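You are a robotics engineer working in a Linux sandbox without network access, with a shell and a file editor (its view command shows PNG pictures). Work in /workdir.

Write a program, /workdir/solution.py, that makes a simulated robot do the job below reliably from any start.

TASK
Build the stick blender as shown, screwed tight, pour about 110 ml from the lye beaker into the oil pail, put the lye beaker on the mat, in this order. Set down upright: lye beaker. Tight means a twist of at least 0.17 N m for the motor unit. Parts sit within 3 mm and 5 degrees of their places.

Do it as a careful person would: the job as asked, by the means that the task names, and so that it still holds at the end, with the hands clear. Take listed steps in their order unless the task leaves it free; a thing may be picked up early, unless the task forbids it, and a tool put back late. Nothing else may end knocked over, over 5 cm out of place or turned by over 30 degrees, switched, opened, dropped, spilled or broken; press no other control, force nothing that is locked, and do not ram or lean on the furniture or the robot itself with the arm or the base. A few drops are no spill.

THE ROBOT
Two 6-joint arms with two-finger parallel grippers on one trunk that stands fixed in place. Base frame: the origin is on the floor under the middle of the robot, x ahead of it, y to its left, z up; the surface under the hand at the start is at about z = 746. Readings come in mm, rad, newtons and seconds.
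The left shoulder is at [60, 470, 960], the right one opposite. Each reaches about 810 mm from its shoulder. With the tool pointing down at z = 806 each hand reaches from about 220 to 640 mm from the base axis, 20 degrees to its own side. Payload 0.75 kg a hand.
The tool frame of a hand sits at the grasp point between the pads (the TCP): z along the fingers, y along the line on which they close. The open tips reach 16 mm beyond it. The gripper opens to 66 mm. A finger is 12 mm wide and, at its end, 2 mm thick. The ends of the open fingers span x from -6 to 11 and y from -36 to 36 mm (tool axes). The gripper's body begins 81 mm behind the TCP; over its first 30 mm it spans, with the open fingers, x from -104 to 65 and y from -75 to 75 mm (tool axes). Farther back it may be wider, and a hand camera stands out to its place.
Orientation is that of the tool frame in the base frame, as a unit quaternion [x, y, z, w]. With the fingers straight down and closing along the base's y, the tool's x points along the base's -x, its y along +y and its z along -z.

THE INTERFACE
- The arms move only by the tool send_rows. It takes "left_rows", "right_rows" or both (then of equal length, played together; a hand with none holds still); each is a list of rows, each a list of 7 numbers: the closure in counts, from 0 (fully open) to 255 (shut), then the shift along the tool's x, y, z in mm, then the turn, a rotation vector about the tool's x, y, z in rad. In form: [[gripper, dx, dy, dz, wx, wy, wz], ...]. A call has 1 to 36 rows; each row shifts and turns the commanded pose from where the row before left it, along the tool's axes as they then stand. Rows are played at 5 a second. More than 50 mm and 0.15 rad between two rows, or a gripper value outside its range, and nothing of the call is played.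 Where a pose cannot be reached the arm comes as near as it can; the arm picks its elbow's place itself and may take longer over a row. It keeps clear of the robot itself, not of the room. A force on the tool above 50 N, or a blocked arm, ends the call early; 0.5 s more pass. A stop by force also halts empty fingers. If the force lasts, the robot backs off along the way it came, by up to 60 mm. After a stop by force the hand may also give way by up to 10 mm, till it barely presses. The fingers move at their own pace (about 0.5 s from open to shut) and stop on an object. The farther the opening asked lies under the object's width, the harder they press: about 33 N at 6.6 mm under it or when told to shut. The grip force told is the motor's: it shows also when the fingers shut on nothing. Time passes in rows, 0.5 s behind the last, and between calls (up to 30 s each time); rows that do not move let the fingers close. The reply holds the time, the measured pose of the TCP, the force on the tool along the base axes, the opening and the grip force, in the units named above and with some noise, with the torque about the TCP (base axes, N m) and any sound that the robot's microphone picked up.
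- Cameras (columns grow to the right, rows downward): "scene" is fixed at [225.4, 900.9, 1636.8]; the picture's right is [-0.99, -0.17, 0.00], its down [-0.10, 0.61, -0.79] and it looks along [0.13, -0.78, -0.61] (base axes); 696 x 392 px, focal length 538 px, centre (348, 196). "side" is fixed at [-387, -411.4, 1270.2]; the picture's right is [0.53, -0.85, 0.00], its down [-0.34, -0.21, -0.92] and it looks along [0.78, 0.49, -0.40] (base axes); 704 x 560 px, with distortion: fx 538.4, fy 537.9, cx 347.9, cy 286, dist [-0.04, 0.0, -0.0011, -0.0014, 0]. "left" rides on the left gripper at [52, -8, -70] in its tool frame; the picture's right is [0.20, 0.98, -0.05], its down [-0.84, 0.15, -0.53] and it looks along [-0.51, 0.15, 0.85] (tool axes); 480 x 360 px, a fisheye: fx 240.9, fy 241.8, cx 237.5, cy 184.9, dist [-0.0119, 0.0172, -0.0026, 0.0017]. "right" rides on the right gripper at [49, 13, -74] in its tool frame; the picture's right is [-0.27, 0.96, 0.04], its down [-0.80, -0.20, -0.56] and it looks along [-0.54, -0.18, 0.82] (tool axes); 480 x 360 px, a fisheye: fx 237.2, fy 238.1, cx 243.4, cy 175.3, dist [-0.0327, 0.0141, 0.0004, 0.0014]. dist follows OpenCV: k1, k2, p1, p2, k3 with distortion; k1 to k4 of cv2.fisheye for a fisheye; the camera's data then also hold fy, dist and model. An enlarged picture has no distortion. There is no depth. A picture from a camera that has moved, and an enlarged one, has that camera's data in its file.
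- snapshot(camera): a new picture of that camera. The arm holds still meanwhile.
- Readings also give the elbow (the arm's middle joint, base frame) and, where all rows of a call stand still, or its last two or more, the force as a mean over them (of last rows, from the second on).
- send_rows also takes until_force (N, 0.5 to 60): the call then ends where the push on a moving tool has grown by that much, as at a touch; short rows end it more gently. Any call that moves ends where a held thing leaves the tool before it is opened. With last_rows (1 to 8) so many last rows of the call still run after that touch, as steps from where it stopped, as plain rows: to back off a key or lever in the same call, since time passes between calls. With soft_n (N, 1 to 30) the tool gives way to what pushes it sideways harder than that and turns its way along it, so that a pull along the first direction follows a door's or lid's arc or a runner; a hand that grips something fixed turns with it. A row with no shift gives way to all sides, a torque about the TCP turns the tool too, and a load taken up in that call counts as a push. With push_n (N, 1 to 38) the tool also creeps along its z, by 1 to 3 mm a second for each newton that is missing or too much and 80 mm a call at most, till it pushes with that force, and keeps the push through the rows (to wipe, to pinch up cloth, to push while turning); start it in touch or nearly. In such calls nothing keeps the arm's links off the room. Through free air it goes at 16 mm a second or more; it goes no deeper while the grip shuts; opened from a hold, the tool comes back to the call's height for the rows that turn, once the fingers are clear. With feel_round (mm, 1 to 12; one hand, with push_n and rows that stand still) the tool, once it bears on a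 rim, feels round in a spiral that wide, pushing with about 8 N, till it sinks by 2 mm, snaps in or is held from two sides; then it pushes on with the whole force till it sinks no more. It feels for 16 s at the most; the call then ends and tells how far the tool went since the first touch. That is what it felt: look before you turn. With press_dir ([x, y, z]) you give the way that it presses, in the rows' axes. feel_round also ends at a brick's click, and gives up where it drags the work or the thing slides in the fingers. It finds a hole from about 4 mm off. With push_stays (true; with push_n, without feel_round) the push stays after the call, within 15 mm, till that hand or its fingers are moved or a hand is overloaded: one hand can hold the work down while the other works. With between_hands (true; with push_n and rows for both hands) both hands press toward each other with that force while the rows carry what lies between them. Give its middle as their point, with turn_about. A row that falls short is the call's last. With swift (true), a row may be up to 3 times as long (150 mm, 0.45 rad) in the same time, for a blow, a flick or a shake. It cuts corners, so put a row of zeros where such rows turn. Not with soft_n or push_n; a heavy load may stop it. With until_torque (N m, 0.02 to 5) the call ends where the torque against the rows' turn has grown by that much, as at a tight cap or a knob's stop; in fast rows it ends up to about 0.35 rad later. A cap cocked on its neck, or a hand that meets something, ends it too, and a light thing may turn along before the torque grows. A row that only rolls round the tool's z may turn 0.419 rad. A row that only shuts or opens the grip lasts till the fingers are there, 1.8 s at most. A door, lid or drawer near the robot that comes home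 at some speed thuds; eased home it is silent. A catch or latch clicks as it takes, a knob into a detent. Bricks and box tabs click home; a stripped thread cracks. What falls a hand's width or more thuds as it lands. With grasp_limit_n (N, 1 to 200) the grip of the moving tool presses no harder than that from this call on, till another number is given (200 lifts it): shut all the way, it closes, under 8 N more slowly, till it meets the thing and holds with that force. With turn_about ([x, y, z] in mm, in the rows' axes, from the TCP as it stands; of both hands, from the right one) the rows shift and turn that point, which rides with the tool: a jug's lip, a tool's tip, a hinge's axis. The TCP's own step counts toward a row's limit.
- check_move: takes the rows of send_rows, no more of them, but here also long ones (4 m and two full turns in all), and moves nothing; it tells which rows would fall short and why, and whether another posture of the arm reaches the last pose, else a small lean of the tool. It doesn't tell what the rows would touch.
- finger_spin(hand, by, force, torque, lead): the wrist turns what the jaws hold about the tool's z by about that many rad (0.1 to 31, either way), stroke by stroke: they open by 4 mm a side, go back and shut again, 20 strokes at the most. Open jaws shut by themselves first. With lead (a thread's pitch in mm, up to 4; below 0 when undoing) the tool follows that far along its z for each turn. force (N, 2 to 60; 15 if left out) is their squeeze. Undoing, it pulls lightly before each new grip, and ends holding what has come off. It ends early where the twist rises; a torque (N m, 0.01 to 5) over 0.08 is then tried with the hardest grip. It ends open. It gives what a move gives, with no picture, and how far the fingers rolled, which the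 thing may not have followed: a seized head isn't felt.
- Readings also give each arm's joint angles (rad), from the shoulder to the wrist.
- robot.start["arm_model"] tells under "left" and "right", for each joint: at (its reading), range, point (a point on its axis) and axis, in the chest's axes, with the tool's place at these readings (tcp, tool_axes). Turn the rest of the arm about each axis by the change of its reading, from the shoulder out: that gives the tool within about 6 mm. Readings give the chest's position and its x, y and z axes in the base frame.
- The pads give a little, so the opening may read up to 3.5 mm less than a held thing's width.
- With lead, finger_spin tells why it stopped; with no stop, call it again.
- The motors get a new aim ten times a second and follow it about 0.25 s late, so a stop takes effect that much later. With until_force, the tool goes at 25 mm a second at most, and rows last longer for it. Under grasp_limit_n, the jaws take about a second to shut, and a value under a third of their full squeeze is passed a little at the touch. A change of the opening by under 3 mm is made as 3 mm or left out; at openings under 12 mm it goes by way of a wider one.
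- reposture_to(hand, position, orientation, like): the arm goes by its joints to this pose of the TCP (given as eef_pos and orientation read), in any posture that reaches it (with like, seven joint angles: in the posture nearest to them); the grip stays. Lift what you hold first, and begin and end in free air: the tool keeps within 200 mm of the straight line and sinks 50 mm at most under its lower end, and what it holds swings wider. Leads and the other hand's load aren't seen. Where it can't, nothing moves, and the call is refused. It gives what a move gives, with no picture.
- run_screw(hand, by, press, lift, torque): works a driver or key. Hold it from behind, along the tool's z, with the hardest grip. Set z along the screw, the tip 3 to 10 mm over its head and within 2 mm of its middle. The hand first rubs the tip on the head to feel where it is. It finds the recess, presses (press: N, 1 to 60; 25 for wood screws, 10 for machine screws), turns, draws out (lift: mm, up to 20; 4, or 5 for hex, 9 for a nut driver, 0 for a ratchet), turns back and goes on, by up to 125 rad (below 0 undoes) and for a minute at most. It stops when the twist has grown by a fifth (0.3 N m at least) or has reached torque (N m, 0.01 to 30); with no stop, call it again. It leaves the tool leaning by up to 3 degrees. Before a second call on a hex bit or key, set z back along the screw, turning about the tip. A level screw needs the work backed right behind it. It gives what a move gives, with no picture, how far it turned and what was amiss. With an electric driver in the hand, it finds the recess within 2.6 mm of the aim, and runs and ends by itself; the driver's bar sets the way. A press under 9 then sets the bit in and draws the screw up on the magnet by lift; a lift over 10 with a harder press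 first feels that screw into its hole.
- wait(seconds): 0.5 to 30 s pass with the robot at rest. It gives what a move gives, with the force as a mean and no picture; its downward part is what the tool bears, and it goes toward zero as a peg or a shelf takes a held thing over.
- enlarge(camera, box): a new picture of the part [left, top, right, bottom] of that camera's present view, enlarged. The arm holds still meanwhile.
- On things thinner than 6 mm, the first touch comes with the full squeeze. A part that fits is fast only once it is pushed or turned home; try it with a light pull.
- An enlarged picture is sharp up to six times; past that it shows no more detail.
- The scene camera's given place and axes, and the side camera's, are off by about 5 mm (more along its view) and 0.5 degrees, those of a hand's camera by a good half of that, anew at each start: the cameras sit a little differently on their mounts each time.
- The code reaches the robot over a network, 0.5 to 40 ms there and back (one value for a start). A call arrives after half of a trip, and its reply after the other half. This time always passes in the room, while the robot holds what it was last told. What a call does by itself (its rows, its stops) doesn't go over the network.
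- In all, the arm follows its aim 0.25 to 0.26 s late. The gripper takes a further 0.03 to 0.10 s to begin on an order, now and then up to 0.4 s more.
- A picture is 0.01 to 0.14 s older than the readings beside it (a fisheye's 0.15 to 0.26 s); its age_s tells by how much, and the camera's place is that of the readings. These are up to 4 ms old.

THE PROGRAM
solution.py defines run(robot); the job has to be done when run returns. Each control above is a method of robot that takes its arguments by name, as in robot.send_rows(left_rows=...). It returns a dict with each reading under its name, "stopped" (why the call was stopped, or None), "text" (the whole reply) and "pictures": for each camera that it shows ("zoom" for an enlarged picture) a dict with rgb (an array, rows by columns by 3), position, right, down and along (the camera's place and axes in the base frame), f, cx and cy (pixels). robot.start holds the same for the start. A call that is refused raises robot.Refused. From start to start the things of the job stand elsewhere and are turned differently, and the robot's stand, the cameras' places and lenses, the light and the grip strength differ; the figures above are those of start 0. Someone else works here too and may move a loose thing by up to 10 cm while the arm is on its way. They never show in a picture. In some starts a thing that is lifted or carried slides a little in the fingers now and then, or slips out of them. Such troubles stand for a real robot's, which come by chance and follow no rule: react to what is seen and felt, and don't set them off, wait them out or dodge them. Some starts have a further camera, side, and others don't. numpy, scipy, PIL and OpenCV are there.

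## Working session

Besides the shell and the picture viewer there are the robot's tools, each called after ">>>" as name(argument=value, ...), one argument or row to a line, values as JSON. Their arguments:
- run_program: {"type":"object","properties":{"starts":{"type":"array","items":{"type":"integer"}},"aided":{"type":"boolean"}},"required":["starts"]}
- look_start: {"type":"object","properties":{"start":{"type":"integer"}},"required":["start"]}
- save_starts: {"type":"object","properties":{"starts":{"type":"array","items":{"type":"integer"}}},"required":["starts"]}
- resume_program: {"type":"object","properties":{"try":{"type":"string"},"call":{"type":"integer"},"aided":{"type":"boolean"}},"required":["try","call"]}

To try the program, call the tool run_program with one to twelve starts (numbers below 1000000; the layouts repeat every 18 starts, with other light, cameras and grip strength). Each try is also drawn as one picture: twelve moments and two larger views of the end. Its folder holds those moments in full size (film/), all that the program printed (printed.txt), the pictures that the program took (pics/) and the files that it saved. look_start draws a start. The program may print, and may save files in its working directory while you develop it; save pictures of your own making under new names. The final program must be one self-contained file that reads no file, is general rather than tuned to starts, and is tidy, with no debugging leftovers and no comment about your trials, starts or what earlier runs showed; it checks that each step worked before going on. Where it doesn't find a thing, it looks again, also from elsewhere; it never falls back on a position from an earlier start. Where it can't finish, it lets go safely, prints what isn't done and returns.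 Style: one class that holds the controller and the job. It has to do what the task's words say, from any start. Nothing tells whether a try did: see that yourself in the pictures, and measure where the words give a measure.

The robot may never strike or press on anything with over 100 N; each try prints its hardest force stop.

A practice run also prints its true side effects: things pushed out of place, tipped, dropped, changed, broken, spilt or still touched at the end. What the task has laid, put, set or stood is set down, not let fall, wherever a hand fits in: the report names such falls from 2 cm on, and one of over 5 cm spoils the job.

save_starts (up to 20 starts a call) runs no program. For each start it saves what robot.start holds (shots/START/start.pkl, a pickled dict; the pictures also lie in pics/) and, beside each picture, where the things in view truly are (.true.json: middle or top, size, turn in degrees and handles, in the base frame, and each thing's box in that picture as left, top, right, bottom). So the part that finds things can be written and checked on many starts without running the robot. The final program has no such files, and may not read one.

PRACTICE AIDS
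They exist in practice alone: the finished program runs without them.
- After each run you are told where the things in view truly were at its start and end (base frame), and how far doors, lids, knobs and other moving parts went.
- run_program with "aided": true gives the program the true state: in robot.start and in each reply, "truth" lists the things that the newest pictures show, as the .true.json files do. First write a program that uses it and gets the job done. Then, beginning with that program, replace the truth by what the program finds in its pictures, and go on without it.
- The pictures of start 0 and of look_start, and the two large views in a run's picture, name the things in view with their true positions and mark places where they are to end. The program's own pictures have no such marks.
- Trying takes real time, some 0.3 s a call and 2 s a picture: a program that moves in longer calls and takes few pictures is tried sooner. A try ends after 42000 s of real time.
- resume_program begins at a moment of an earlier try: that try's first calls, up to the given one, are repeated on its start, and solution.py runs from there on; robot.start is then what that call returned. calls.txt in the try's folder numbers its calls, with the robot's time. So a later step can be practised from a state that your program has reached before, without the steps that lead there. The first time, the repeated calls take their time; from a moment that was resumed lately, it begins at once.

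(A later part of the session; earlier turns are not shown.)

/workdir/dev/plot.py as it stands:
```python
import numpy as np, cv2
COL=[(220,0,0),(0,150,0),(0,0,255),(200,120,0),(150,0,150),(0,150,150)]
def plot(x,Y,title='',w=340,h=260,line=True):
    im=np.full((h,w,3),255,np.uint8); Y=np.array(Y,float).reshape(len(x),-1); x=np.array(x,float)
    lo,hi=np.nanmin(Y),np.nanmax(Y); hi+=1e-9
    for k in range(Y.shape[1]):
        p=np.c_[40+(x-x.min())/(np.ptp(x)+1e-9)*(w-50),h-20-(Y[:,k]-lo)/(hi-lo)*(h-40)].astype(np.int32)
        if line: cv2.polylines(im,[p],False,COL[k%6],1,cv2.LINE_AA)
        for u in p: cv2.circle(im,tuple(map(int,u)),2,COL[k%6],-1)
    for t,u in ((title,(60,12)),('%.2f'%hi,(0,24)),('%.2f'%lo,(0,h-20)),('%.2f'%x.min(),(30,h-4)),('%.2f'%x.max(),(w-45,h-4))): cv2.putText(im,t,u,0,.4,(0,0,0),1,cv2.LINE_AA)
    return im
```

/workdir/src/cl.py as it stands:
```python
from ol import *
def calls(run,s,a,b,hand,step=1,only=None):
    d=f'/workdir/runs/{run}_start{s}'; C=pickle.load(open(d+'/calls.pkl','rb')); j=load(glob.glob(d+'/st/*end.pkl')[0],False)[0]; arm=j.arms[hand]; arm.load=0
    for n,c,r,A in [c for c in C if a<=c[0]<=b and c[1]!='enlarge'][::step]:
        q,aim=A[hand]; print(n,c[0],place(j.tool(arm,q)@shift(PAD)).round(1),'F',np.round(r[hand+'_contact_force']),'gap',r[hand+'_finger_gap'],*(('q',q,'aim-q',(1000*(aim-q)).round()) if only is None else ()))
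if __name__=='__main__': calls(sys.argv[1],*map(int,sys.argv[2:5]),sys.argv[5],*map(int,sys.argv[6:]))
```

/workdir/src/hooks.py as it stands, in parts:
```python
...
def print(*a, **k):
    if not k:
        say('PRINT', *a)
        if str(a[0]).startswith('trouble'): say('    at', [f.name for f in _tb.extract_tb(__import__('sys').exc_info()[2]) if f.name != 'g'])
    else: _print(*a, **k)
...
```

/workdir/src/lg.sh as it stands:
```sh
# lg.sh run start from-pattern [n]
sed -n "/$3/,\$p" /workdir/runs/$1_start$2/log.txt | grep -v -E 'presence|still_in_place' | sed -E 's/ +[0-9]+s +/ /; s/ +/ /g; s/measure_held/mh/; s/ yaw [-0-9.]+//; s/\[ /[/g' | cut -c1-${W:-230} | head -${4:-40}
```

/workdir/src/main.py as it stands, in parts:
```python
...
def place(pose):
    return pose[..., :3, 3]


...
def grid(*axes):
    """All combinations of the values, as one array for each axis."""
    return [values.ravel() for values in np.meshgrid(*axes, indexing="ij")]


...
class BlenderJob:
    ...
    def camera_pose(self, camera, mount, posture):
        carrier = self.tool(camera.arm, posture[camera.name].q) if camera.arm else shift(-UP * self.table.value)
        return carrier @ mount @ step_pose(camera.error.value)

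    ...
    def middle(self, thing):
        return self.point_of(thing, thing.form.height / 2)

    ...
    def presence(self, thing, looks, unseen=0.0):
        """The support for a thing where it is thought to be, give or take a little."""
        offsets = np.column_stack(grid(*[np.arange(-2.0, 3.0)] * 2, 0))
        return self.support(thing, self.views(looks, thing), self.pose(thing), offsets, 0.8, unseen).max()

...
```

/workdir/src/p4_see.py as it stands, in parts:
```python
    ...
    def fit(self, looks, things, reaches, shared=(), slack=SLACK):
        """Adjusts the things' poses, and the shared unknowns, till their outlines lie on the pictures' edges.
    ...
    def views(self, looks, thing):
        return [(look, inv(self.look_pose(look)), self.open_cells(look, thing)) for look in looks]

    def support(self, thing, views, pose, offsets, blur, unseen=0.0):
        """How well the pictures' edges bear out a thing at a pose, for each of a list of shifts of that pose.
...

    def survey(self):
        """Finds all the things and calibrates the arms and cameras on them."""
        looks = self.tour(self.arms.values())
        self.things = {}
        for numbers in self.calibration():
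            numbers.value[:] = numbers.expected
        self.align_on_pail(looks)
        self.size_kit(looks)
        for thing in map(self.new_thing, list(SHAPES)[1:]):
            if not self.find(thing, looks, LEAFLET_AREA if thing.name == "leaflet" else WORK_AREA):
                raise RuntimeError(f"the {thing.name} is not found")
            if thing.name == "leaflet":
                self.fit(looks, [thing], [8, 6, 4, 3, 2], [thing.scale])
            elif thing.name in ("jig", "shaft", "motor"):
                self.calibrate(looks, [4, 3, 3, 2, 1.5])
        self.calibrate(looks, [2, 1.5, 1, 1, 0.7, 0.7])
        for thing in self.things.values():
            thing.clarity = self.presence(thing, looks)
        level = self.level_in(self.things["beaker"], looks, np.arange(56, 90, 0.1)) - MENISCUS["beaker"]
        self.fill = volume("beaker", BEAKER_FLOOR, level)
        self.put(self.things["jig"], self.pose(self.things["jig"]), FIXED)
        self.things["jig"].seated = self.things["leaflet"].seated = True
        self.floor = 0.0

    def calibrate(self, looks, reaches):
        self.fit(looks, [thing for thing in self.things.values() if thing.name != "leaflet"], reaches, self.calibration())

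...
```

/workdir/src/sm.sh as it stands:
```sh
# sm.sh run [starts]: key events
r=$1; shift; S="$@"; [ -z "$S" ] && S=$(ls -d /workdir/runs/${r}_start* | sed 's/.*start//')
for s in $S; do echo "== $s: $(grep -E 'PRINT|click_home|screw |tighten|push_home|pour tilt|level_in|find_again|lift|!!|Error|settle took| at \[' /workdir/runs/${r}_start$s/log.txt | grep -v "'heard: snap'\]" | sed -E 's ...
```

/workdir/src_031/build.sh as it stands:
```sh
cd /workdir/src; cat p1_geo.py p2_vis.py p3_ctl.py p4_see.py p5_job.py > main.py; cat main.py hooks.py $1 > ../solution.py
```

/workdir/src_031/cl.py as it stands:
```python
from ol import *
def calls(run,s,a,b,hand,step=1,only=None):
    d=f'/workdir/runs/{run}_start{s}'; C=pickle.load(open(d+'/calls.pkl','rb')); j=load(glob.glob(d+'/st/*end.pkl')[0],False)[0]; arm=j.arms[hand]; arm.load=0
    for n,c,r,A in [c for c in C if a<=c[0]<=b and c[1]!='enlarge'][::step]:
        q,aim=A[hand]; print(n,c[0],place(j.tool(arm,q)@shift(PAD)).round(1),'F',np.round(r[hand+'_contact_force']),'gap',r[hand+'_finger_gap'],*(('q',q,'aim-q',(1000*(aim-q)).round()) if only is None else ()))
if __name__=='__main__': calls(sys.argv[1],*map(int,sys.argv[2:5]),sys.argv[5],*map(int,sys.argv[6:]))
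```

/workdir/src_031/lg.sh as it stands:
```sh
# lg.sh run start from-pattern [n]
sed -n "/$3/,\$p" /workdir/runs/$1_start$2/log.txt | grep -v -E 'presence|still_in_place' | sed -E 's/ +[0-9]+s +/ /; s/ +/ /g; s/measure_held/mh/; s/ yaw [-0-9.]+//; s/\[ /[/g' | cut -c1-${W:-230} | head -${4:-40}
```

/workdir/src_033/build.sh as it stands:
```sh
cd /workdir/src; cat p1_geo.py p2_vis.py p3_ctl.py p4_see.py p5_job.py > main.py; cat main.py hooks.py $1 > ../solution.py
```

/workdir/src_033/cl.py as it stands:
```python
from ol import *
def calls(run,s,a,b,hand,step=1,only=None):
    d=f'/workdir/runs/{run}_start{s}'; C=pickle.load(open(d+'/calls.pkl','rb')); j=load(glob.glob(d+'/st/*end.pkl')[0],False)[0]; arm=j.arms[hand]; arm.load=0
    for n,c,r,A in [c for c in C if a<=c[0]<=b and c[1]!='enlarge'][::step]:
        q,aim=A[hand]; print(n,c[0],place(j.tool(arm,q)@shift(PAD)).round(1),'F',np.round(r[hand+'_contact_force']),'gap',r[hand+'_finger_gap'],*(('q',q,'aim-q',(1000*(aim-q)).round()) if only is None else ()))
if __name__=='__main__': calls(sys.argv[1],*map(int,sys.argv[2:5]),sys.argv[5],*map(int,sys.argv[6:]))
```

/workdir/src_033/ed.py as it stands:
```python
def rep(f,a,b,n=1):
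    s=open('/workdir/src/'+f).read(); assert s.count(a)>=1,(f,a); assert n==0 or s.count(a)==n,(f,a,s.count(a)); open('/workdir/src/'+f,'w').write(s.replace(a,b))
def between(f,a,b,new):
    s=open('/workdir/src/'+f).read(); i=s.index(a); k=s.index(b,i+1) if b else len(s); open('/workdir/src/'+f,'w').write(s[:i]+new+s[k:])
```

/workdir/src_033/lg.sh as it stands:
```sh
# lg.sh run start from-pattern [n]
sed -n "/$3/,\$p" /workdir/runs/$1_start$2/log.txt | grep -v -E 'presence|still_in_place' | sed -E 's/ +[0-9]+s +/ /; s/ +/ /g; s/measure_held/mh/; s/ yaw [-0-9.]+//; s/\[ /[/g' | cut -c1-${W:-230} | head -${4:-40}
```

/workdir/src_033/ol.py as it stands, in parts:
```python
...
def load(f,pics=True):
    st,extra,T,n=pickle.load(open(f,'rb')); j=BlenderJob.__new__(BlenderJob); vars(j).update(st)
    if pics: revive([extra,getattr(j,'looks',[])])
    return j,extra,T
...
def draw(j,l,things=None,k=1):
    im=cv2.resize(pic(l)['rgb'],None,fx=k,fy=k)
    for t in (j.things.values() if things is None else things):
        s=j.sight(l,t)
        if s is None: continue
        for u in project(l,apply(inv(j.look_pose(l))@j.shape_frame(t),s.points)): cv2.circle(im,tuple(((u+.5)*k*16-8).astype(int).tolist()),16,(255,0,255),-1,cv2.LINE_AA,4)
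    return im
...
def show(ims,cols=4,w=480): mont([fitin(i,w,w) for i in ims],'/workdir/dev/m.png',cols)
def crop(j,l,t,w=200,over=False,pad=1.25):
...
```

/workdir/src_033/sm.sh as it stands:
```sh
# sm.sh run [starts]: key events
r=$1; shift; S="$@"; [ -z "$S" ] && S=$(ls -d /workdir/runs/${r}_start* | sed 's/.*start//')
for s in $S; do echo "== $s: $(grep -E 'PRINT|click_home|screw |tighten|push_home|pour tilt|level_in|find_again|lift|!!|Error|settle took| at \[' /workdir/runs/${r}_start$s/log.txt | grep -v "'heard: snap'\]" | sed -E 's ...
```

>>> run_program(
  starts=[16,33,37,38,39,40,43,45,46,47,48,50],
  aided=true,
)

```text
start 16: the program ran to its end; ended at 807 s after 732 calls; force stops 0; side effects: none; picture: runs/034_start16/film.png
truly, at the start (base frame, mm): beater rod middle [316.0, 199.0, 816.0], turned -10.0 degrees; blender shaft middle [393.0, 161.0, 813.0], turned 2.0 degrees; drive coupling middle [369.0, 48.0, 751.0], turned -1.0 degrees; motor unit middle [563.0, 105.0, 769.0], turned -168.0 degrees; battery pack middle [340.0, -23.0, 766.0], turned 139.0 degrees; lye beaker middle [380.0, -250.0, 789.0], turned -158.0 degrees; oil pail middle [537.0, -255.0, 789.0], turned 119.0 degrees; mat top [496.0, -380.0, 744.0], turned -96.0 degrees
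truly, at the end (base frame, mm): beater rod middle [513.0, -30.0, 840.0], turned -50.0 degrees; blender shaft middle [513.0, -30.0, 829.0], turned 70.0 degrees; drive coupling middle [369.0, 48.0, 751.0], turned -1.0 degrees; motor unit middle [563.0, 105.0, 769.0], turned -168.0 degrees; battery pack middle [340.0, -23.0, 766.0], turned 139.0 degrees; lye beaker middle [380.0, -250.0, 789.0], turned -158.0 degrees; oil pail middle [537.0, -255.0, 789.0], turned 119.0 degrees; mat top [496.0, -380.0, 744.0], turned -96.0 degrees

start 33: the program ran to its end; ended at 807 s after 649 calls; force stops 0; side effects: none; picture: runs/034_start33/film.png
truly, at the start (base frame, mm): beater rod middle [546.0, -11.0, 830.0], turned 59.0 degrees; blender shaft middle [323.0, 207.0, 827.0], turned 141.0 degrees; drive coupling middle [416.0, 262.0, 762.0], turned -117.0 degrees; motor unit middle [266.0, 44.0, 780.0], turned -90.0 degrees; battery pack middle [481.0, 192.0, 777.0], turned 88.0 degrees; lye beaker middle [242.0, -172.0, 799.0], turned 98.0 degrees; oil pail middle [384.0, -118.0, 799.0], turned -86.0 degrees; mat top [404.0, -324.0, 754.0], turned -100.0 degrees
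truly, at the end (base frame, mm): beater rod middle [445.0, 24.0, 856.0], turned 80.0 degrees; blender shaft middle [446.0, 24.0, 844.0], turned 125.0 degrees; drive coupling middle [445.0, 24.0, 936.0], turned 110.0 degrees; motor unit middle [446.0, 24.0, 975.0], turned 99.0 degrees; battery pack middle [446.0, 24.0, 1058.0], turned 59.0 degrees; lye beaker middle [406.0, -325.0, 802.0], turned 74.0 degrees; oil pail middle [384.0, -118.0, 799.0], turned -86.0 degrees; mat top [404.0, -324.0, 754.0], turned -100.0 degrees

start 37: the program ran to its end; ended at 985 s after 831 calls; force stops 0; side effects: none; picture: runs/034_start37/film.png
truly, at the start (base frame, mm): beater rod middle [362.0, 162.0, 802.0], turned -54.0 degrees; blender shaft middle [550.0, 206.0, 799.0], turned 136.0 degrees; drive coupling middle [339.0, 218.0, 744.0], turned -132.0 degrees; motor unit middle [289.0, 417.0, 760.0], turned -110.0 degrees; battery pack middle [354.0, -11.0, 757.0], turned 135.0 degrees; lye beaker middle [409.0, -336.0, 782.0], turned 10.0 degrees; oil pail middle [388.0, -202.0, 782.0], turned 98.0 degrees; mat top [522.0, -365.0, 738.0], turned -84.0 degrees
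truly, at the end (base frame, mm): beater rod middle [467.0, -19.0, 824.0], turned 170.0 degrees; blender shaft middle [467.0, -18.0, 814.0], turned -67.0 degrees; drive coupling middle [467.0, -19.0, 893.0], turned 68.0 degrees; motor unit middle [467.0, -18.0, 926.0], turned -92.0 degrees; battery pack middle [467.0, -18.0, 997.0], turned -166.0 degrees; lye beaker middle [525.0, -363.0, 785.0], turned -62.0 degrees; oil pail middle [388.0, -202.0, 782.0], turned 98.0 degrees; mat top [522.0, -365.0, 738.0], turned -84.0 degrees

start 38: the program ran to its end; ended at 611 s after 576 calls; force stops 0; side effects: none; picture: runs/034_start38/film.png
truly, at the start (base frame, mm): beater rod middle [248.0, 30.0, 809.0], turned 85.0 degrees; blender shaft middle [503.0, 218.0, 806.0], turned -123.0 degrees; drive coupling middle [537.0, -5.0, 747.0], turned 113.0 degrees; motor unit middle [309.0, 206.0, 764.0], turned 104.0 degrees; battery pack middle [432.0, 126.0, 761.0], turned -83.0 degrees; lye beaker middle [227.0, -91.0, 784.0], turned 21.0 degrees; oil pail middle [417.0, -188.0, 785.0], turned -153.0 degrees; mat top [445.0, -343.0, 740.0], turned -85.0 degrees
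truly, at the end (base frame, mm): beater rod middle [248.0, 30.0, 809.0], turned 85.0 degrees; blender shaft middle [503.0, 218.0, 806.0], turned -123.0 degrees; drive coupling middle [537.0, -5.0, 747.0], turned 113.0 degrees; motor unit middle [309.0, 206.0, 764.0], turned 104.0 degrees; battery pack middle [432.0, 126.0, 761.0], turned -83.0 degrees; lye beaker middle [227.0, -91.0, 784.0], turned 21.0 degrees; oil pail middle [417.0, -188.0, 785.0], turned -153.0 degrees; mat top [445.0, -343.0, 740.0], turned -85.0 degrees

start 39: the program ran to its end; ended at 879 s after 705 calls; force stops 0; side effects: none; picture: runs/034_start39/film.png
truly, at the start (base frame, mm): beater rod middle [270.0, 382.0, 822.0], turned 62.0 degrees; blender shaft middle [263.0, 10.0, 819.0], turned -174.0 degrees; drive coupling middle [425.0, 392.0, 759.0], turned 95.0 degrees; motor unit middle [454.0, 273.0, 776.0], turned -17.0 degrees; battery pack middle [300.0, 90.0, 773.0], turned -52.0 degrees; lye beaker middle [345.0, -174.0, 797.0], turned 52.0 degrees; oil pail middle [483.0, -119.0, 797.0], turned 90.0 degrees; mat top [520.0, -259.0, 752.0], turned -80.0 degrees
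truly, at the end (base frame, mm): beater rod middle [442.0, 83.0, 846.0], turned -109.0 degrees; blender shaft middle [441.0, 83.0, 835.0], turned 47.0 degrees; drive coupling middle [441.0, 83.0, 920.0], turned 38.0 degrees; motor unit middle [441.0, 83.0, 956.0], turned 152.0 degrees; battery pack middle [441.0, 83.0, 1033.0], turned -81.0 degrees; lye beaker middle [522.0, -259.0, 800.0], turned 42.0 degrees; oil pail middle [483.0, -119.0, 797.0], turned 90.0 degrees; mat top [520.0, -259.0, 752.0], turned -80.0 degrees

start 40: the program ran to its end; ended at 820 s after 671 calls; force stops 0; side effects: none; picture: runs/034_start40/film.png
truly, at the start (base frame, mm): beater rod middle [354.0, 220.0, 811.0], turned -168.0 degrees; blender shaft middle [359.0, 115.0, 808.0], turned 111.0 degrees; drive coupling middle [566.0, -102.0, 748.0], turned 51.0 degrees; motor unit middle [545.0, 411.0, 765.0], turned -49.0 degrees; battery pack middle [472.0, 138.0, 762.0], turned 9.0 degrees; lye beaker middle [487.0, -225.0, 785.0], turned -83.0 degrees; oil pail middle [317.0, -84.0, 785.0], turned -139.0 degrees; mat top [427.0, -355.0, 740.0], turned -98.0 degrees
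truly, at the end (base frame, mm): beater rod middle [459.0, -7.0, 835.0], turned -163.0 degrees; blender shaft middle [458.0, -7.0, 824.0], turned 99.0 degrees; drive coupling middle [459.0, -7.0, 910.0], turned 101.0 degrees; motor unit middle [458.0, -7.0, 946.0], turned 107.0 degrees; battery pack middle [458.0, -7.0, 1024.0], turned 74.0 degrees; lye beaker middle [429.0, -356.0, 788.0], turned -94.0 degrees; oil pail middle [317.0, -84.0, 785.0], turned -139.0 degrees; mat top [427.0, -355.0, 740.0], turned -98.0 degrees

start 43: the program ran to its end; ended at 1186 s after 943 calls; force stops 0; side effects: none; picture: runs/034_start43/film.png
truly, at the start (base frame, mm): beater rod middle [285.0, 263.0, 807.0], turned 43.0 degrees; blender shaft middle [498.0, 362.0, 804.0], turned 1.0 degrees; drive coupling middle [389.0, 90.0, 747.0], turned 75.0 degrees; motor unit middle [474.0, 96.0, 763.0], turned -47.0 degrees; battery pack middle [406.0, 253.0, 760.0], turned 118.0 degrees; lye beaker middle [343.0, -202.0, 785.0], turned 110.0 degrees; oil pail middle [275.0, -1.0, 785.0], turned -21.0 degrees; mat top [433.0, -373.0, 740.0], turned -92.0 degrees
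truly, at the end (base frame, mm): beater rod middle [424.0, -23.0, 830.0], turned 77.0 degrees; blender shaft middle [424.0, -23.0, 820.0], turned 130.0 degrees; drive coupling middle [425.0, -23.0, 902.0], turned 56.0 degrees; motor unit middle [424.0, -23.0, 936.0], turned -33.0 degrees; battery pack middle [424.0, -23.0, 1010.0], turned -144.0 degrees; lye beaker middle [434.0, -372.0, 788.0], turned 70.0 degrees; oil pail middle [275.0, -1.0, 785.0], turned -21.0 degrees; mat top [433.0, -373.0, 740.0], turned -92.0 degrees

start 45: the program ran to its end; ended at 990 s after 793 calls; force stops 0; side effects: none; picture: runs/034_start45/film.png
truly, at the start (base frame, mm): beater rod middle [340.0, 188.0, 810.0], turned -169.0 degrees; blender shaft middle [628.0, 298.0, 808.0], turned 31.0 degrees; drive coupling middle [519.0, 48.0, 751.0], turned 96.0 degrees; motor unit middle [403.0, 74.0, 767.0], turned -172.0 degrees; battery pack middle [349.0, -34.0, 764.0], turned 53.0 degrees; lye beaker middle [371.0, -383.0, 789.0], turned 128.0 degrees; oil pail middle [385.0, -212.0, 790.0], turned 67.0 degrees; mat top [477.0, -415.0, 745.0], turned -94.0 degrees
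truly, at the end (base frame, mm): beater rod middle [479.0, -65.0, 833.0], turned 91.0 degrees; blender shaft middle [479.0, -65.0, 823.0], turned 101.0 degrees; drive coupling middle [479.0, -65.0, 902.0], turned 143.0 degrees; motor unit middle [479.0, -65.0, 936.0], turned -67.0 degrees; battery pack middle [479.0, -65.0, 1008.0], turned 112.0 degrees; lye beaker middle [476.0, -416.0, 792.0], turned 138.0 degrees; oil pail middle [385.0, -212.0, 790.0], turned 67.0 degrees; mat top [477.0, -415.0, 745.0], turned -94.0 degrees

start 46: the program ran to its end; ended at 966 s after 769 calls; force stops 0; side effects: none; picture: runs/034_start46/film.png
truly, at the start (base frame, mm): beater rod middle [535.0, 19.0, 818.0], turned 11.0 degrees; blender shaft middle [348.0, 345.0, 815.0], turned -179.0 degrees; drive coupling middle [296.0, 68.0, 758.0], turned 47.0 degrees; motor unit middle [445.0, 463.0, 774.0], turned -63.0 degrees; battery pack middle [434.0, 187.0, 771.0], turned -54.0 degrees; lye beaker middle [298.0, -99.0, 796.0], turned 30.0 degrees; oil pail middle [478.0, -100.0, 796.0], turned -125.0 degrees; mat top [430.0, -313.0, 752.0], turned -94.0 degrees
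truly, at the end (base frame, mm): beater rod middle [436.0, 37.0, 840.0], turned -159.0 degrees; blender shaft middle [436.0, 37.0, 830.0], turned 10.0 degrees; drive coupling middle [436.0, 37.0, 910.0], turned 156.0 degrees; motor unit middle [436.0, 37.0, 944.0], turned -46.0 degrees; battery pack middle [436.0, 37.0, 1017.0], turned 23.0 degrees; lye beaker middle [432.0, -312.0, 799.0], turned 19.0 degrees; oil pail middle [478.0, -100.0, 796.0], turned -125.0 degrees; mat top [430.0, -313.0, 752.0], turned -94.0 degrees

start 47: the program ran to its end; ended at 998 s after 807 calls; force stops 0; side effects: none; picture: runs/034_start47/film.png
truly, at the start (base frame, mm): beater rod middle [504.0, 419.0, 816.0], turned 82.0 degrees; blender shaft middle [491.0, 278.0, 813.0], turned -104.0 degrees; drive coupling middle [295.0, 259.0, 754.0], turned 180.0 degrees; motor unit middle [400.0, 219.0, 771.0], turned 98.0 degrees; battery pack middle [642.0, 479.0, 768.0], turned 176.0 degrees; lye beaker middle [372.0, -131.0, 791.0], turned -179.0 degrees; oil pail middle [598.0, -34.0, 791.0], turned -172.0 degrees; mat top [567.0, -206.0, 747.0], turned -83.0 degrees
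truly, at the end (base frame, mm): beater rod middle [507.0, 139.0, 840.0], turned 162.0 degrees; blender shaft middle [506.0, 139.0, 829.0], turned 61.0 degrees; drive coupling middle [507.0, 139.0, 914.0], turned -174.0 degrees; motor unit middle [506.0, 139.0, 950.0], turned -11.0 degrees; battery pack middle [506.0, 139.0, 1026.0], turned 124.0 degrees; lye beaker middle [569.0, -206.0, 794.0], turned 140.0 degrees; oil pail middle [598.0, -34.0, 791.0], turned -172.0 degrees; mat top [567.0, -206.0, 747.0], turned -83.0 degrees

start 48: the program ran to its end; ended at 954 s after 786 calls; force stops 0; side effects: none; picture: runs/034_start48/film.png
truly, at the start (base frame, mm): beater rod middle [455.0, 211.0, 820.0], turned -151.0 degrees; blender shaft middle [365.0, 121.0, 817.0], turned -27.0 degrees; drive coupling middle [307.0, 42.0, 760.0], turned 15.0 degrees; motor unit middle [371.0, 300.0, 776.0], turned 166.0 degrees; battery pack middle [533.0, 170.0, 773.0], turned 161.0 degrees; lye beaker middle [605.0, -109.0, 798.0], turned -132.0 degrees; oil pail middle [388.0, -94.0, 798.0], turned -160.0 degrees; mat top [564.0, -322.0, 753.0], turned -83.0 degrees
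truly, at the end (base frame, mm): beater rod middle [502.0, 23.0, 843.0], turned -122.0 degrees; blender shaft middle [502.0, 23.0, 832.0], turned 34.0 degrees; drive coupling middle [502.0, 23.0, 913.0], turned 68.0 degrees; motor unit middle [502.0, 23.0, 947.0], turned -60.0 degrees; battery pack middle [502.0, 23.0, 1020.0], turned -129.0 degrees; lye beaker middle [565.0, -322.0, 801.0], turned -98.0 degrees; oil pail middle [388.0, -94.0, 798.0], turned -160.0 degrees; mat top [564.0, -322.0, 753.0], turned -83.0 degrees

start 50: the program ran to its end; ended at 805 s after 623 calls; force stops 0; side effects: none; picture: runs/034_start50/film.png
truly, at the start (base frame, mm): beater rod middle [270.0, 454.0, 816.0], turned 175.0 degrees; blender shaft middle [406.0, 525.0, 813.0], turned 83.0 degrees; drive coupling middle [331.0, 481.0, 757.0], turned -30.0 degrees; motor unit middle [297.0, 326.0, 773.0], turned -55.0 degrees; battery pack middle [411.0, 415.0, 770.0], turned 110.0 degrees; lye beaker middle [352.0, -39.0, 795.0], turned -94.0 degrees; oil pail middle [554.0, 76.0, 795.0], turned 6.0 degrees; mat top [567.0, -91.0, 750.0], turned -75.0 degrees
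truly, at the end (base frame, mm): beater rod middle [459.0, 242.0, 839.0], turned -26.0 degrees; blender shaft middle [459.0, 243.0, 828.0], turned 34.0 degrees; drive coupling middle [459.0, 242.0, 909.0], turned 148.0 degrees; motor unit middle [459.0, 243.0, 942.0], turned 149.0 degrees; battery pack middle [459.0, 243.0, 1015.0], turned 90.0 degrees; lye beaker middle [572.0, -90.0, 798.0], turned -115.0 degrees; oil pail middle [554.0, 76.0, 795.0], turned 6.0 degrees; mat top [567.0, -91.0, 750.0], turned -75.0 degrees
```

```bash
cd /workdir/src && W=100 N=18 sh sm.sh 034
```

```text
== 16: 96 beaker 61.8 peak 0.28 020;203 settle took 8;262 find_again coupling [368.9 49.4 10.2] tilt 0.0;277 find_again coupling [368.6 49.4 10.2] tilt 0.0;292 find_again coupling [369. 49.1 10.2] tilt 0.0;308 find_again coupling [368.8 49.4 10.2] tilt 0.0;325 find_again coupling [369. 49.4 10.2] tilt 0.0;325 trouble: the coupling cannot be taken;325 at ['attempt', 'mount', 'pick'];344 find_again coupling [369. 49.3 10.2] tilt 0.0;360 find_again coupling [368.8 49.2 10.2] tilt 0.0;376 find_again coupling [369. 49.3 10.2] tilt 0.0;392 find_again coupling [368.9 49.3 10.2] tilt 0.0;408 find_again coupling [369.2 49.6 10.2] tilt 0.0;408 trouble: the coupling cannot be taken;408 at ['attempt', 'mount', 'pick'];426 find_again coupling [369.4 49.2 10.2] tilt 0.0;441 find_again coupling [369. 49.4 10.2] tilt 0.0;
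== 33: 89 beaker 61.7 peak 0.28 020;306 settle took 9;327 click True max F 27 at [0.8 -0.2 0.2] ;484 screw 0.39 left (np.int64(9), 26.0) 066;552 click True max F 30 at [-1.1 0.7 -0.2] ;602 pail 35.7 peak 0.46 085;610 pail 43.1 peak 0.36 086;610 pour tilt 85.0 (84.8) poured 132.1 fill 119.0 true tilt 85 [{'n': 610}, {'n': 610}];612 poured about 132 ml;649 all done;
== 37: 89 beaker 63.0 peak 0.39 020;325 click True max F 26 at [0.6 1.7 0.6] ;583 screw 0.14 left (np.int64(4), 26.0) 062;595 tighten ;659 screw 0.76 right (3, 13.0) 065;734 click True max F 18 at [0.2 -0.1 -0.1] ;782 pail 35.2 peak 0.36 086;790 pail 41.0 peak 0.37 087;790 pour tilt 83.9 (83.7) poured 109.8 fill 121.7 true tilt 83 [{'n': 790}, {'n': 790}];792 poured about 110 ml;831 all done;
== 38: 92 beaker 63.8 peak 0.14 020;107 find_again rod [248.3 24.1 72.3] tilt 0.0;122 find_again rod [249.6 24.7 72.3] tilt 0.0;138 find_again rod [250. 25.9 72.3] tilt 0.0;154 find_again rod [249.7 25.6 72.3] tilt 0.0;170 find_again rod [250. 25.4 72.3] tilt 0.0;170 trouble: the rod cannot be taken;170 at ['attempt', 'mount', 'pick'];189 find_again rod [249.9 25.8 72.3] tilt 0.0;205 find_again rod [249.7 25.5 72.3] tilt 0.0;221 find_again rod [248.6 24.4 72.3] tilt 0.0;236 find_again rod [249.4 25.5 72.3] tilt 0.0;251 find_again rod [247.9 24.9 72.3] tilt 0.0;251 trouble: the rod cannot be taken;251 at ['attempt', 'mount', 'pick'];268 find_again rod [249.2 25.9 72.3] tilt 0.0;283 find_again rod [248.3 24.1 72.3] tilt 0.0;298 find_again rod [249.8 26.1 72.3] tilt 0.0;
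== 39: 91 beaker 62.7 peak 0.36 020;327 settle took 8;342 click True max F 11 at [0.1 0.4 0.4] ;431 settle took 8;507 screw 0.34 left (np.int64(9), 26.0) 062;517 !! send_rows None ["left hand out of reach, approached as far as the arm can: row 5 (row 5: the ;574 settle took 12;595 click True max F 23 at [-0.6 -1.1 -0.7] ;645 pail 35.0 peak 0.60 081;653 pail 41.3 peak 0.46 082;653 pour tilt 84.2 (84.3) poured 116.6 fill 121.1 true tilt 84 [{'n': 653}, {'n': 653}];655 poured about 117 ml;690 !! send_rows None ["right hand out of reach, approached as far as the arm can: row 12 (row 12: t;700 find_again beaker [519.8 -258.3 50.8] tilt 0.0;705 all done;
== 40: 92 beaker 61.8 peak 0.48 020;301 click True max F 24 at [-0.1 -0.1 0.3] ;340 lift W 10.0 ;503 screw 0.27 left (np.int64(3), 26.0) 058;515 !! send_rows None ["left hand out of reach, approached as far as the arm can: row 14 (row 14: th;575 click True max F 31 at [1.8 -0.1 -1.5] ;622 pail 35.1 peak 0.59 076;630 pail 41.0 peak 0.47 077;630 pour tilt 84.9 (84.8) poured 111.1 fill 119.2 true tilt 84 [{'n': 630}, {'n': 630}];632 poured about 111 ml;671 all done;
== 43: 91 beaker 61.7 peak 0.21 020;136 settle took 9;310 trouble: something holds the left arm back;310 at ['attempt', 'mount', 'set_on', '_settle2', 'settle'];337 !! send_rows None ["left hand out of reach, approached as far as the arm can: row 16 (row 16: th;376 trouble: something holds the left arm back;376 at ['attempt', 'mount', 'set_on', '_settle2', 'settle'];459 click True max F 28 at [-1.4 1.3 -0.4] ;497 lift W 9.9 ;675 screw 0.17 left (np.int64(9), 26.0) 086;686 tighten ;693 trouble: something holds the right arm back;693 at ['attempt', 'mount', 'tighten', 'reach', '_settle2', 'settle'];698 tighten ;764 screw 0.35 right (3, 13.0) 093;844 click True max F 27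 at [-0.8 -1.5 -0. ] ;896 pail 35.0 peak 0.36 111;904 pail 40.3 peak 0.44 112;
== 45: 95 beaker 63.2 peak 0.33 020;207 settle took 11;292 settle took 8;308 click True max F 19 at [0.1 1.1 0.4] ;342 lift W 9.7 ;535 screw 0.16 left (np.int64(7), 26.0) 060;546 tighten ;613 screw 0.39 right (3, 13.0) 063;694 click True max F 21 at [0. 0.1 -0.4] ;745 pail 35.0 peak 0.55 084;753 pail 40.9 peak 0.60 085;753 pour tilt 83.8 (83.9) poured 111.1 fill 122.2 true tilt 84 [{'n': 753}, {'n': 753}];755 poured about 111 ml;793 all done;
== 46: 93 beaker 62.2 peak 0.46 020;135 trouble: something holds the left arm back;135 at ['attempt', 'mount', 'set_on', '_settle2', 'settle'];208 settle took 11;408 click True max F 27 at [0.2 -0.5 0.6] ;443 find_again motor [352.9 431.8 25.5] tilt 90.0;603 screw 0.37 left (np.int64(9), 26.0) 078;673 click True max F 20 at [0. -1.7 -0.2] ;721 pail 34.9 peak 0.32 095;729 pail 41.3 peak 0.46 096;729 pour tilt 84.6 (84.6) poured 117.9 fill 120.0 true tilt 85 [{'n': 729}, {'n': 729}];731 poured about 118 ml;769 all done;
== 47: 92 beaker 62.1 peak 0.31 020;297 click True max F 24 at [-0.9 1.7 0.1] ;556 screw 0.14 left (np.int64(4), 26.0) 060;566 !! send_rows None ["left hand out of reach, approached as far as the arm can: row 9 (row 9: the ;567 tighten ;634 screw 0.84 left (3, 13.0) 063;714 click True max F 27 at [-1.5 0.8 0.3] ;760 pail 34.7 peak 0.35 082;768 pail 41.0 peak 0.35 083;768 pour tilt 84.7 (84.5) poured 116.5 fill 119.8 true tilt 85 [{'n': 768}, {'n': 768}];770 poured about 116 ml;807 all done;
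== 48: 94 beaker 61.7 peak 0.26 020;299 click True max F 24 at [-0.2 0.6 -3.7] ;531 screw 0.18 left (np.int64(8), 26.0) 070;543 tighten ;613 screw 0.43 right (3, 13.0) 073;690 click True max F 21 at [1.8 -1.1 -0.5] ;738 pail 35.4 peak 0.54 091;746 pail 41.3 peak 0.53 092;746 pour tilt 85.0 (85.1) poured 111.3 fill 119.0 true tilt 85 [{'n': 746}, {'n': 746}];748 poured about 111 ml;786 all done;
== 50: 94 beaker 62.6 peak 0.49 020;296 click True max F 24 at [-0.9 0.6 1.3] ;452 screw 0.32 left (np.int64(9), 40.0) 068;525 click True max F 26 at [0.4 0.1 0.2] ;574 pail 34.8 peak 0.54 087;582 pail 40.9 peak 0.42 088;582 pour tilt 84.3 (84.3) poured 113.8 fill 120.9 true tilt 84 [{'n': 582}, {'n': 582}];584 poured about 114 ml;623 all done;
```

```bash
cd /workdir/src && head -22 ../runs/034_start38/log.txt | cut -c1-200; sed -n '/= coupling/,$p' ../runs/034_start16/log.txt | head -14 | cut -c1-200; head -4 ../runs/034_start16/log.txt; grep -h '!! send_rows None \["' ../runs/034_start*/log.txt | cut -c1-420
```

```text
92  434s   level_in beaker 63.8 peak 0.14 020
92  434s survey errors [0.7 0.1 0.1 0.4 0.2 1.  0.4 0.2]
92  434s   survey scale 0.991 jig [396.   0.] clarity [0.6  0.62 0.52 0.57 0.56 0.65 0.48 0.49 0.62 0.25] 
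92  434s mount =========== rod 021_mount.pkl
92  437s   choose_grasp rod margin 6.0 left cost 0.27 pitch 0.90 q [-0.85  0.3   1.8  -0.85  0.96  1.73]
97  455s   presence rod 0.12/0.49 n=2 024
107  462s   find rod True 026
107  462s   find_again rod [248.3  24.1  72.3] tilt 0.0 | true-est [-0.2  3.2 -0.3] tilt 0 yaw 85.0 
107  462s   still_in_place rod [248.3  24.1  72.3] tilt 0.0 | true-est [-0.2  3.2 -0.3] tilt 0 yaw 85.0 
107  463s   choose_grasp rod margin 6.0 left cost 0.27 pitch 0.90 q [-0.84  0.38  1.68 -0.81  1.1   1.82]
112  467s   presence rod 0.11/0.49 n=2 030
122  473s   find rod True 031
122  473s   find_again rod [249.6  24.7  72.3] tilt 0.0 | true-est [-1.6  2.6 -0.3] tilt 0 yaw 85.0 
122  473s   still_in_place rod [249.6  24.7  72.3] tilt 0.0 | true-est [-1.6  2.6 -0.3] tilt 0 yaw 85.0 
122  474s   choose_grasp rod margin 6.0 left cost 0.27 pitch 0.90 q [-0.85  0.3   1.79 -0.85  0.96  1.72]
127  477s   presence rod 0.10/0.49 n=2 035
138  485s   find rod True 036
138  485s   find_again rod [250.   25.9  72.3] tilt 0.0 | true-est [-1.9  1.4 -0.3] tilt 0 yaw 85.0 
138  485s   still_in_place rod [250.   25.9  72.3] tilt 0.0 | true-est [-1.9  1.4 -0.3] tilt 0 yaw 85.0 
138  485s   choose_grasp rod margin 6.0 left cost 0.27 pitch 0.90 q [-0.88  0.24  1.9  -0.88  0.81  1.61]
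144  490s   presence rod 0.10/0.49 n=2 040
154  497s   find rod True 041
247  567s mount =========== coupling 047_mount.pkl
247  568s   choose_grasp coupling margin 6.0 left cost 0.74 pitch 0.90 q [-0.66  0.56  1.74 -1.03  0.74  1.84]
252  572s   presence coupling 0.20/0.57 n=2 050
262  579s   find coupling True 051
262  579s   find_again coupling [368.9  49.4  10.2] tilt 0.0 | true-est [ 0.2  0.1 -0.2] tilt 0 yaw -1.0 
262  579s   still_in_place coupling [368.9  49.4  10.2] tilt 0.0 | true-est [ 0.2  0.1 -0.2] tilt 0 yaw -1.0 
262  579s   choose_grasp coupling margin 6.0 left cost 0.74 pitch 0.90 q [-0.66  0.56  1.74 -1.03  0.74  1.84]
267  583s   presence coupling 0.19/0.57 n=2 054
277  590s   find coupling True 055
277  590s   find_again coupling [368.6  49.4  10.2] tilt 0.0 | true-est [ 0.5  0.1 -0.2] tilt 0 yaw -1.0 
277  590s   still_in_place coupling [368.6  49.4  10.2] tilt 0.0 | true-est [ 0.5  0.1 -0.2] tilt 0 yaw -1.0 
277  590s   choose_grasp coupling margin 6.0 left cost 0.74 pitch 0.90 q [-0.66  0.56  1.75 -1.03  0.74  1.84]
282  594s   presence coupling 0.17/0.57 n=2 058
292  600s   find coupling True 059
96  381s   level_in beaker 61.8 peak 0.28 020
96  381s survey errors [0.5 0.4 0.2 0.1 0.5 0.5 0.1 0.4]
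96  381s   survey scale 1.023 jig [512. -29.] clarity [0.58 0.62 0.49 0.45 0.58 0.62 0.58 0.58 0.57 0.47] 
96  381s mount =========== rod 021_mount.pkl
517  950s    !! send_rows None ["left hand out of reach, approached as far as the arm can: row 5 (row 5: the arm can't take that pose from this posture; short by 12.0 mm and 0.052 rad)"]
690 2070s    !! send_rows None ["right hand out of reach, approached as far as the arm can: row 12 (row 12: the arm can't take that pose from this posture; short by 17.0 mm and 0.087 rad)"]
515  895s    !! send_rows None ["left hand out of reach, approached as far as the arm can: row 14 (row 14: the arm can't take that pose from this posture; short by 12.0 mm and 0.07 rad)"]
337  730s    !! send_rows None ["left hand out of reach, approached as far as the arm can: row 16 (row 16: the arm can't take that pose from this posture; short by 18.0 mm and 0.105 rad)"]
566  960s    !! send_rows None ["left hand out of reach, approached as far as the arm can: row 9 (row 9: the arm can't take that pose from this posture; short by 10.0 mm and 0.052 rad)"]
```

```bash
cd /workdir/src && rm -f ../dev/m.png && cat > t.py <<'E'
from ol import *
ims=[]
for f in ('034_start38/st/024*','034_start16/st/050*'):
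    j,(t,L,*_),T=load(glob.glob('/workdir/runs/'+f)[0])
    for l in L:
        print(l.camera.name, j.presence(t,[l]), list(j.cameras)); ims+=[draw(j,l),crop(j,l,t,360,True,2)]
show(ims,4,360)
E
python t.py
```

```text
scene 0.0 ['scene', 'right', 'left', 'side']
side 0.16450222429150313 ['scene', 'right', 'left', 'side']
scene 0.21027470428172598 ['scene', 'right', 'left', 'side']
side 0.1470280907428677 ['scene', 'right', 'left', 'side']
```

View /workdir/dev/m.png

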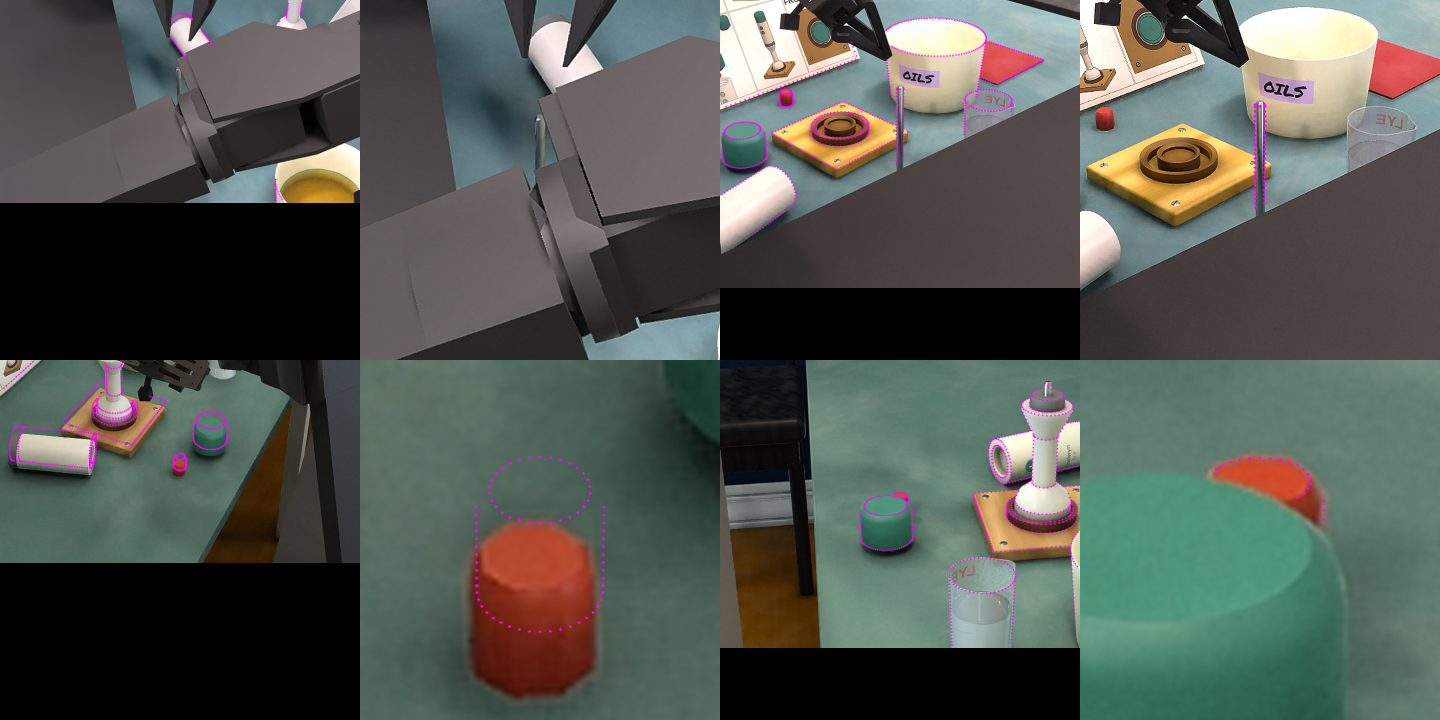

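```bash
cd /workdir/src && cat > e.py <<'E'
from ed import *
rep('p4_see.py','''    def survey(self):
''','''    def align_camera(self, camera, looks):
        """Pans and tilts a fixed camera's estimate to where all the things together match its pictures best."""
        looks, pose = [look for look in looks if look.camera is camera], self.camera_pose(camera, camera.mount, {})
        turns = np.column_stack(grid(*[np.arange(-16, 17) * 0.002] * 2, 0))
        scores = 0
        for look in looks:
            look.slack = np.zeros(6)
        for thing in self.things.values():
            offsets = np.cross(turns @ pose[:3, :3].T, self.middle(thing) - place(pose))
            scores += self.support(thing, self.views(looks, thing), self.pose(thing), offsets, 2.0)
        camera.error.value[3:] -= turns[scores.argmax()]
        self.fit(looks, list(self.things.values()), [4, 3, 2], [camera.error], held_still=True)

    def survey(self):
''')
rep('p4_see.py','''        self.fit(looks, list(self.things.values()), [4, 3, 2], [camera.error], held_still=True)
''','')
E
python e.py && sh build.sh && cat > t.py <<'E'
from ol import *
for s in sys.argv[1:]:
    j,(t,L,*_),T=load(sorted(glob.glob(f'/workdir/runs/034_start{s}/st/*level_in*'))[0])
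    def ag(): return ' '.join('%s %.2f'%(c.name[:2],np.median([j.support(t,j.views(l,t),j.pose(t),np.zeros((1,3)),.8)[0] for t in j.things.values() for l in [[l for l in L if l.camera is c][::1 if not c.arm else 3]]])) for c in j.cameras.values())
    a=ag(); o=[]
    for c in j.cameras.values():
        if not c.arm: e=c.error.value.copy(); j.align_camera(c,L); o.append(((c.error.value-e)*1000)[3:5].round())
    print(s,a,o,flush=True)
    if abs(np.array(o)).max()>2: j.calibrate(L,[4,3,2]); j.calibrate(L,[2,1.5,1,1,.7,.7]); print('   ->',ag(),j.cameras['scene'].error.value/j.cameras['scene'].error.spread)
E
(python t.py 16 33 37 38 39 40 > /tmp/a & python t.py 43 45 46 47 48 50 > /tmp/b; wait; cat /tmp/a /tmp/b)
```

```text
16 sc 0.12 ri 0.57 le 0.57 si 0.58 [array([8., 2.]), array([0., 0.])]
   -> sc 0.50 ri 0.57 le 0.57 si 0.58 [ 0.11  0.54  0.51  0.97 -0.04 -0.5 ]
33 sc 0.57 ri 0.54 le 0.54 si 0.53 [array([0., 0.]), array([0., 0.])]
37 sc 0.63 ri 0.57 le 0.60 si 0.62 [array([0., 0.]), array([0., 0.])]
38 sc 0.09 ri 0.54 le 0.51 si 0.52 [array([0., 0.]), array([0., 0.])]
39 sc 0.56 ri 0.59 le 0.48 si 0.59 [array([0., 0.]), array([0., 0.])]
40 sc 0.49 ri 0.59 le 0.53 si 0.60 [array([0., 0.]), array([0., 0.])]
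43 sc 0.02 ri 0.59 le 0.55 si 0.57 [array([-6.,  0.]), array([0., 0.])]
   -> sc 0.23 ri 0.59 le 0.55 si 0.57 [-0.2   0.8   0.49 -0.54  0.35 -0.14]
45 sc 0.57 ri 0.61 le 0.57 si 0.52 [array([0., 0.]), array([0., 0.])]
46 sc 0.61 ri 0.54 le 0.58 si 0.47 [array([0., 0.]), array([0., 0.])]
47 sc 0.54 ri 0.53 le 0.53 si 0.54 [array([0., 0.]), array([0., 0.])]
48 sc 0.59 ri 0.49 le 0.52 si 0.41 [array([0., 0.]), array([0., 0.])]
50 sc 0.59 ri 0.52 le 0.49 si 0.55 [array([0., 0.]), array([0., 0.])]
```

```bash
cd /workdir/src && sh lg.sh 034 43 '= coupling' 9; python cl.py 034 43 303 310 left; sh lg.sh 034 46 '= rod' 7;  python cl.py 034 46 128 135 left;  python cl.py 034 43 688 693 right
```

```text
271 mount =========== coupling 045_mount.pkl
271 choose_grasp coupling margin 6.0 left cost 1.39 pitch 1.30 q [-0.75 0.63 1.48 -0.3 0.97 1.49]
297 mh 0.44 n=4 pad [1.6 -0.2 12.9] coupling [421.8 -21.4 206. ] tilt 0.4 | true-est [0.6 -0.1 -0. ] tilt 0 054 foot [0.1 -0. 41.7] 
303 mh 0.46 n=4 pad [1.6 -0.3 12.9] coupling [424.3 -21.1 188.4] tilt 0.1 | true-est [0.1 0.6 -0.4] tilt 1 055 foot [2.5 0.4 24.1] 
310 PRINT trouble: something holds the left arm back
310 at ['attempt', 'mount', 'set_on', '_settle2', 'settle']
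310 free_hands =========== 056_free_hands.pkl
316 carry_over coupling [340. 400. 0.] 057
329 lower 0.3 
304 s [423.5 -23.5 182.1] F [ 16. -23.   2.] gap 17.2 q [-0.95  0.84  0.72  0.03  1.29 -0.09] aim-q [ -2. -70.  42.   3. -34.  -6.]
305 s [423.8 -23.9 181.6] F [ 18. -24.   2.] gap 17.2 q [-0.95  0.83  0.74  0.03  1.27 -0.09] aim-q [ -3. -64.  26.   4. -18.  -7.]
306 s [421.3 -21.9 181. ] F [ 17. -23.   1.] gap 17.2 q [-0.95  0.82  0.75  0.03  1.28 -0.09] aim-q [ -1. -59.  17.   4. -10.  -6.]
307 s [422.5 -23.5 185.1] F [-14.  21.  -5.] gap 17.2 q [-0.95  0.82  0.74  0.03  1.28 -0.09] aim-q [ -1. -12.   5.   4. -11.  -7.]
308 s [421.8 -23.2 181.7] F [1. 0. 4.] gap 17.2 q [-0.95  0.83  0.74  0.03  1.28 -0.09] aim-q [ -0. -17.  27.   4. -28.  -7.]
309 s [424.6 -22.8 181.3] F [ 16. -24.   2.] gap 17.2 q [-0.95  0.82  0.75  0.03  1.27 -0.09] aim-q [  4. -61.  22.   3. -17.  -5.]
310 s [422.7 -24.2 187.6] F [ 17. -24.   3.] gap 17.2 q [-0.95  0.82  0.74  0.04  1.28 -0.09] aim-q [  0. -55.  11.  -3. -13.   2.]
93 mount =========== rod 021_mount.pkl
93 choose_grasp rod margin 6.0 left cost 0.33 pitch 0.90 q [-0.58 0.74 1.02 -0.61 0.96 1.04]
123 mh 0.57 n=4 pad [1.5 -0.1 109.9] rod [436.5 37.8 128.4] tilt 0.1 | true-est [-0.1 0. -0.4] tilt 0 028 foot [-0.6 -0.5 37.1] 
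129 mh 0.56 n=4 pad [1.6 -0.2 110. ] rod [439.7 36.3 113.6] tilt 0.6 | true-est [-0.4 0.5 0.4] tilt 1 029 foot [3.4 -2.2 22.3] 
135 PRINT trouble: something holds the left arm back
135 at ['attempt', 'mount', 'set_on', '_settle2', 'settle']
135 free_hands =========== 030_free_hands.pkl
130 s [437.1  35.9 143.6] F [ 3. -3.  3.] gap 6.0 q [-0.63  0.78  1.05 -0.73  1.29  1.66] aim-q [  8. -12.  14.  -8.  -2.   5.]
131 s [436.3  35.8 142.7] F [ 2. -3.  3.] gap 6.0 q [-0.63  0.78  1.05 -0.73  1.29  1.66] aim-q [  8. -12.  14.  -5.  -2.   5.]
132 s [435.8  37.2 140. ] F [ 0. -1.  1.] gap 6.0 q [-0.62  0.78  1.05 -0.73  1.29  1.66] aim-q [  7. -15.  12.  -1.   4.   1.]
133 s [435.9  35.9 141.3] F [ 3. -3. -6.] gap 6.0 q [-0.63  0.78  1.05 -0.73  1.29  1.65] aim-q [  4. -56.  14.  -3.  -1.   6.]
134 s [436.2  36.4 142.8] F [ 17. -12.  -3.] gap 6.0 q [-0.63  0.78  1.05 -0.73  1.29  1.66] aim-q [  8. -54.  14.  -7.   6.   7.]
135 s [434.7  37.9 137.3] F [-4.  2.  2.] gap 6.0 q [-0.62  0.79  1.05 -0.73  1.31  1.66] aim-q [  7. -24.  20.  -6.  -7.   7.]
688 s [406.7 -43.9 305. ] F [-7. -8. -2.] gap 66.0 q [0.87 0.31 1.28 0.03 1.03 0.01] aim-q [  5.   1. -16.   0.  -2.   2.]
689 s [409.6 -40.  292.4] F [1. 0. 3.] gap 66.0 q [0.87 0.33 1.28 0.03 1.02 0.  ] aim-q [ 5. -4.  2. -6. -8.  1.]
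690 s [408.3 -40.  296.7] F [ 7.  7. -1.] gap 66.0 q [0.87 0.32 1.28 0.03 1.02 0.  ] aim-q [  4. -43.   3.   1. -10.   9.]
691 s [407.7 -39.3 291.9] F [-4. -6. -1.] gap 66.0 q [0.87 0.33 1.29 0.04 1.01 0.01] aim-q [ 4. -3. -2. -6. -7.  6.]
692 s [410.2 -38.6 297.4] F [-0.  0. -7.] gap 66.0 q [0.87 0.33 1.27 0.03 1.02 0.  ] aim-q [  4. -47.  -2.  -5. -10.   4.]
693 s [409.5 -38.9 300.3] F [10. 12.  4.] gap 66.0 q [0.87 0.32 1.27 0.03 1.02 0.01] aim-q [  4. -40.   7.  -0.  -9.   0.]
```

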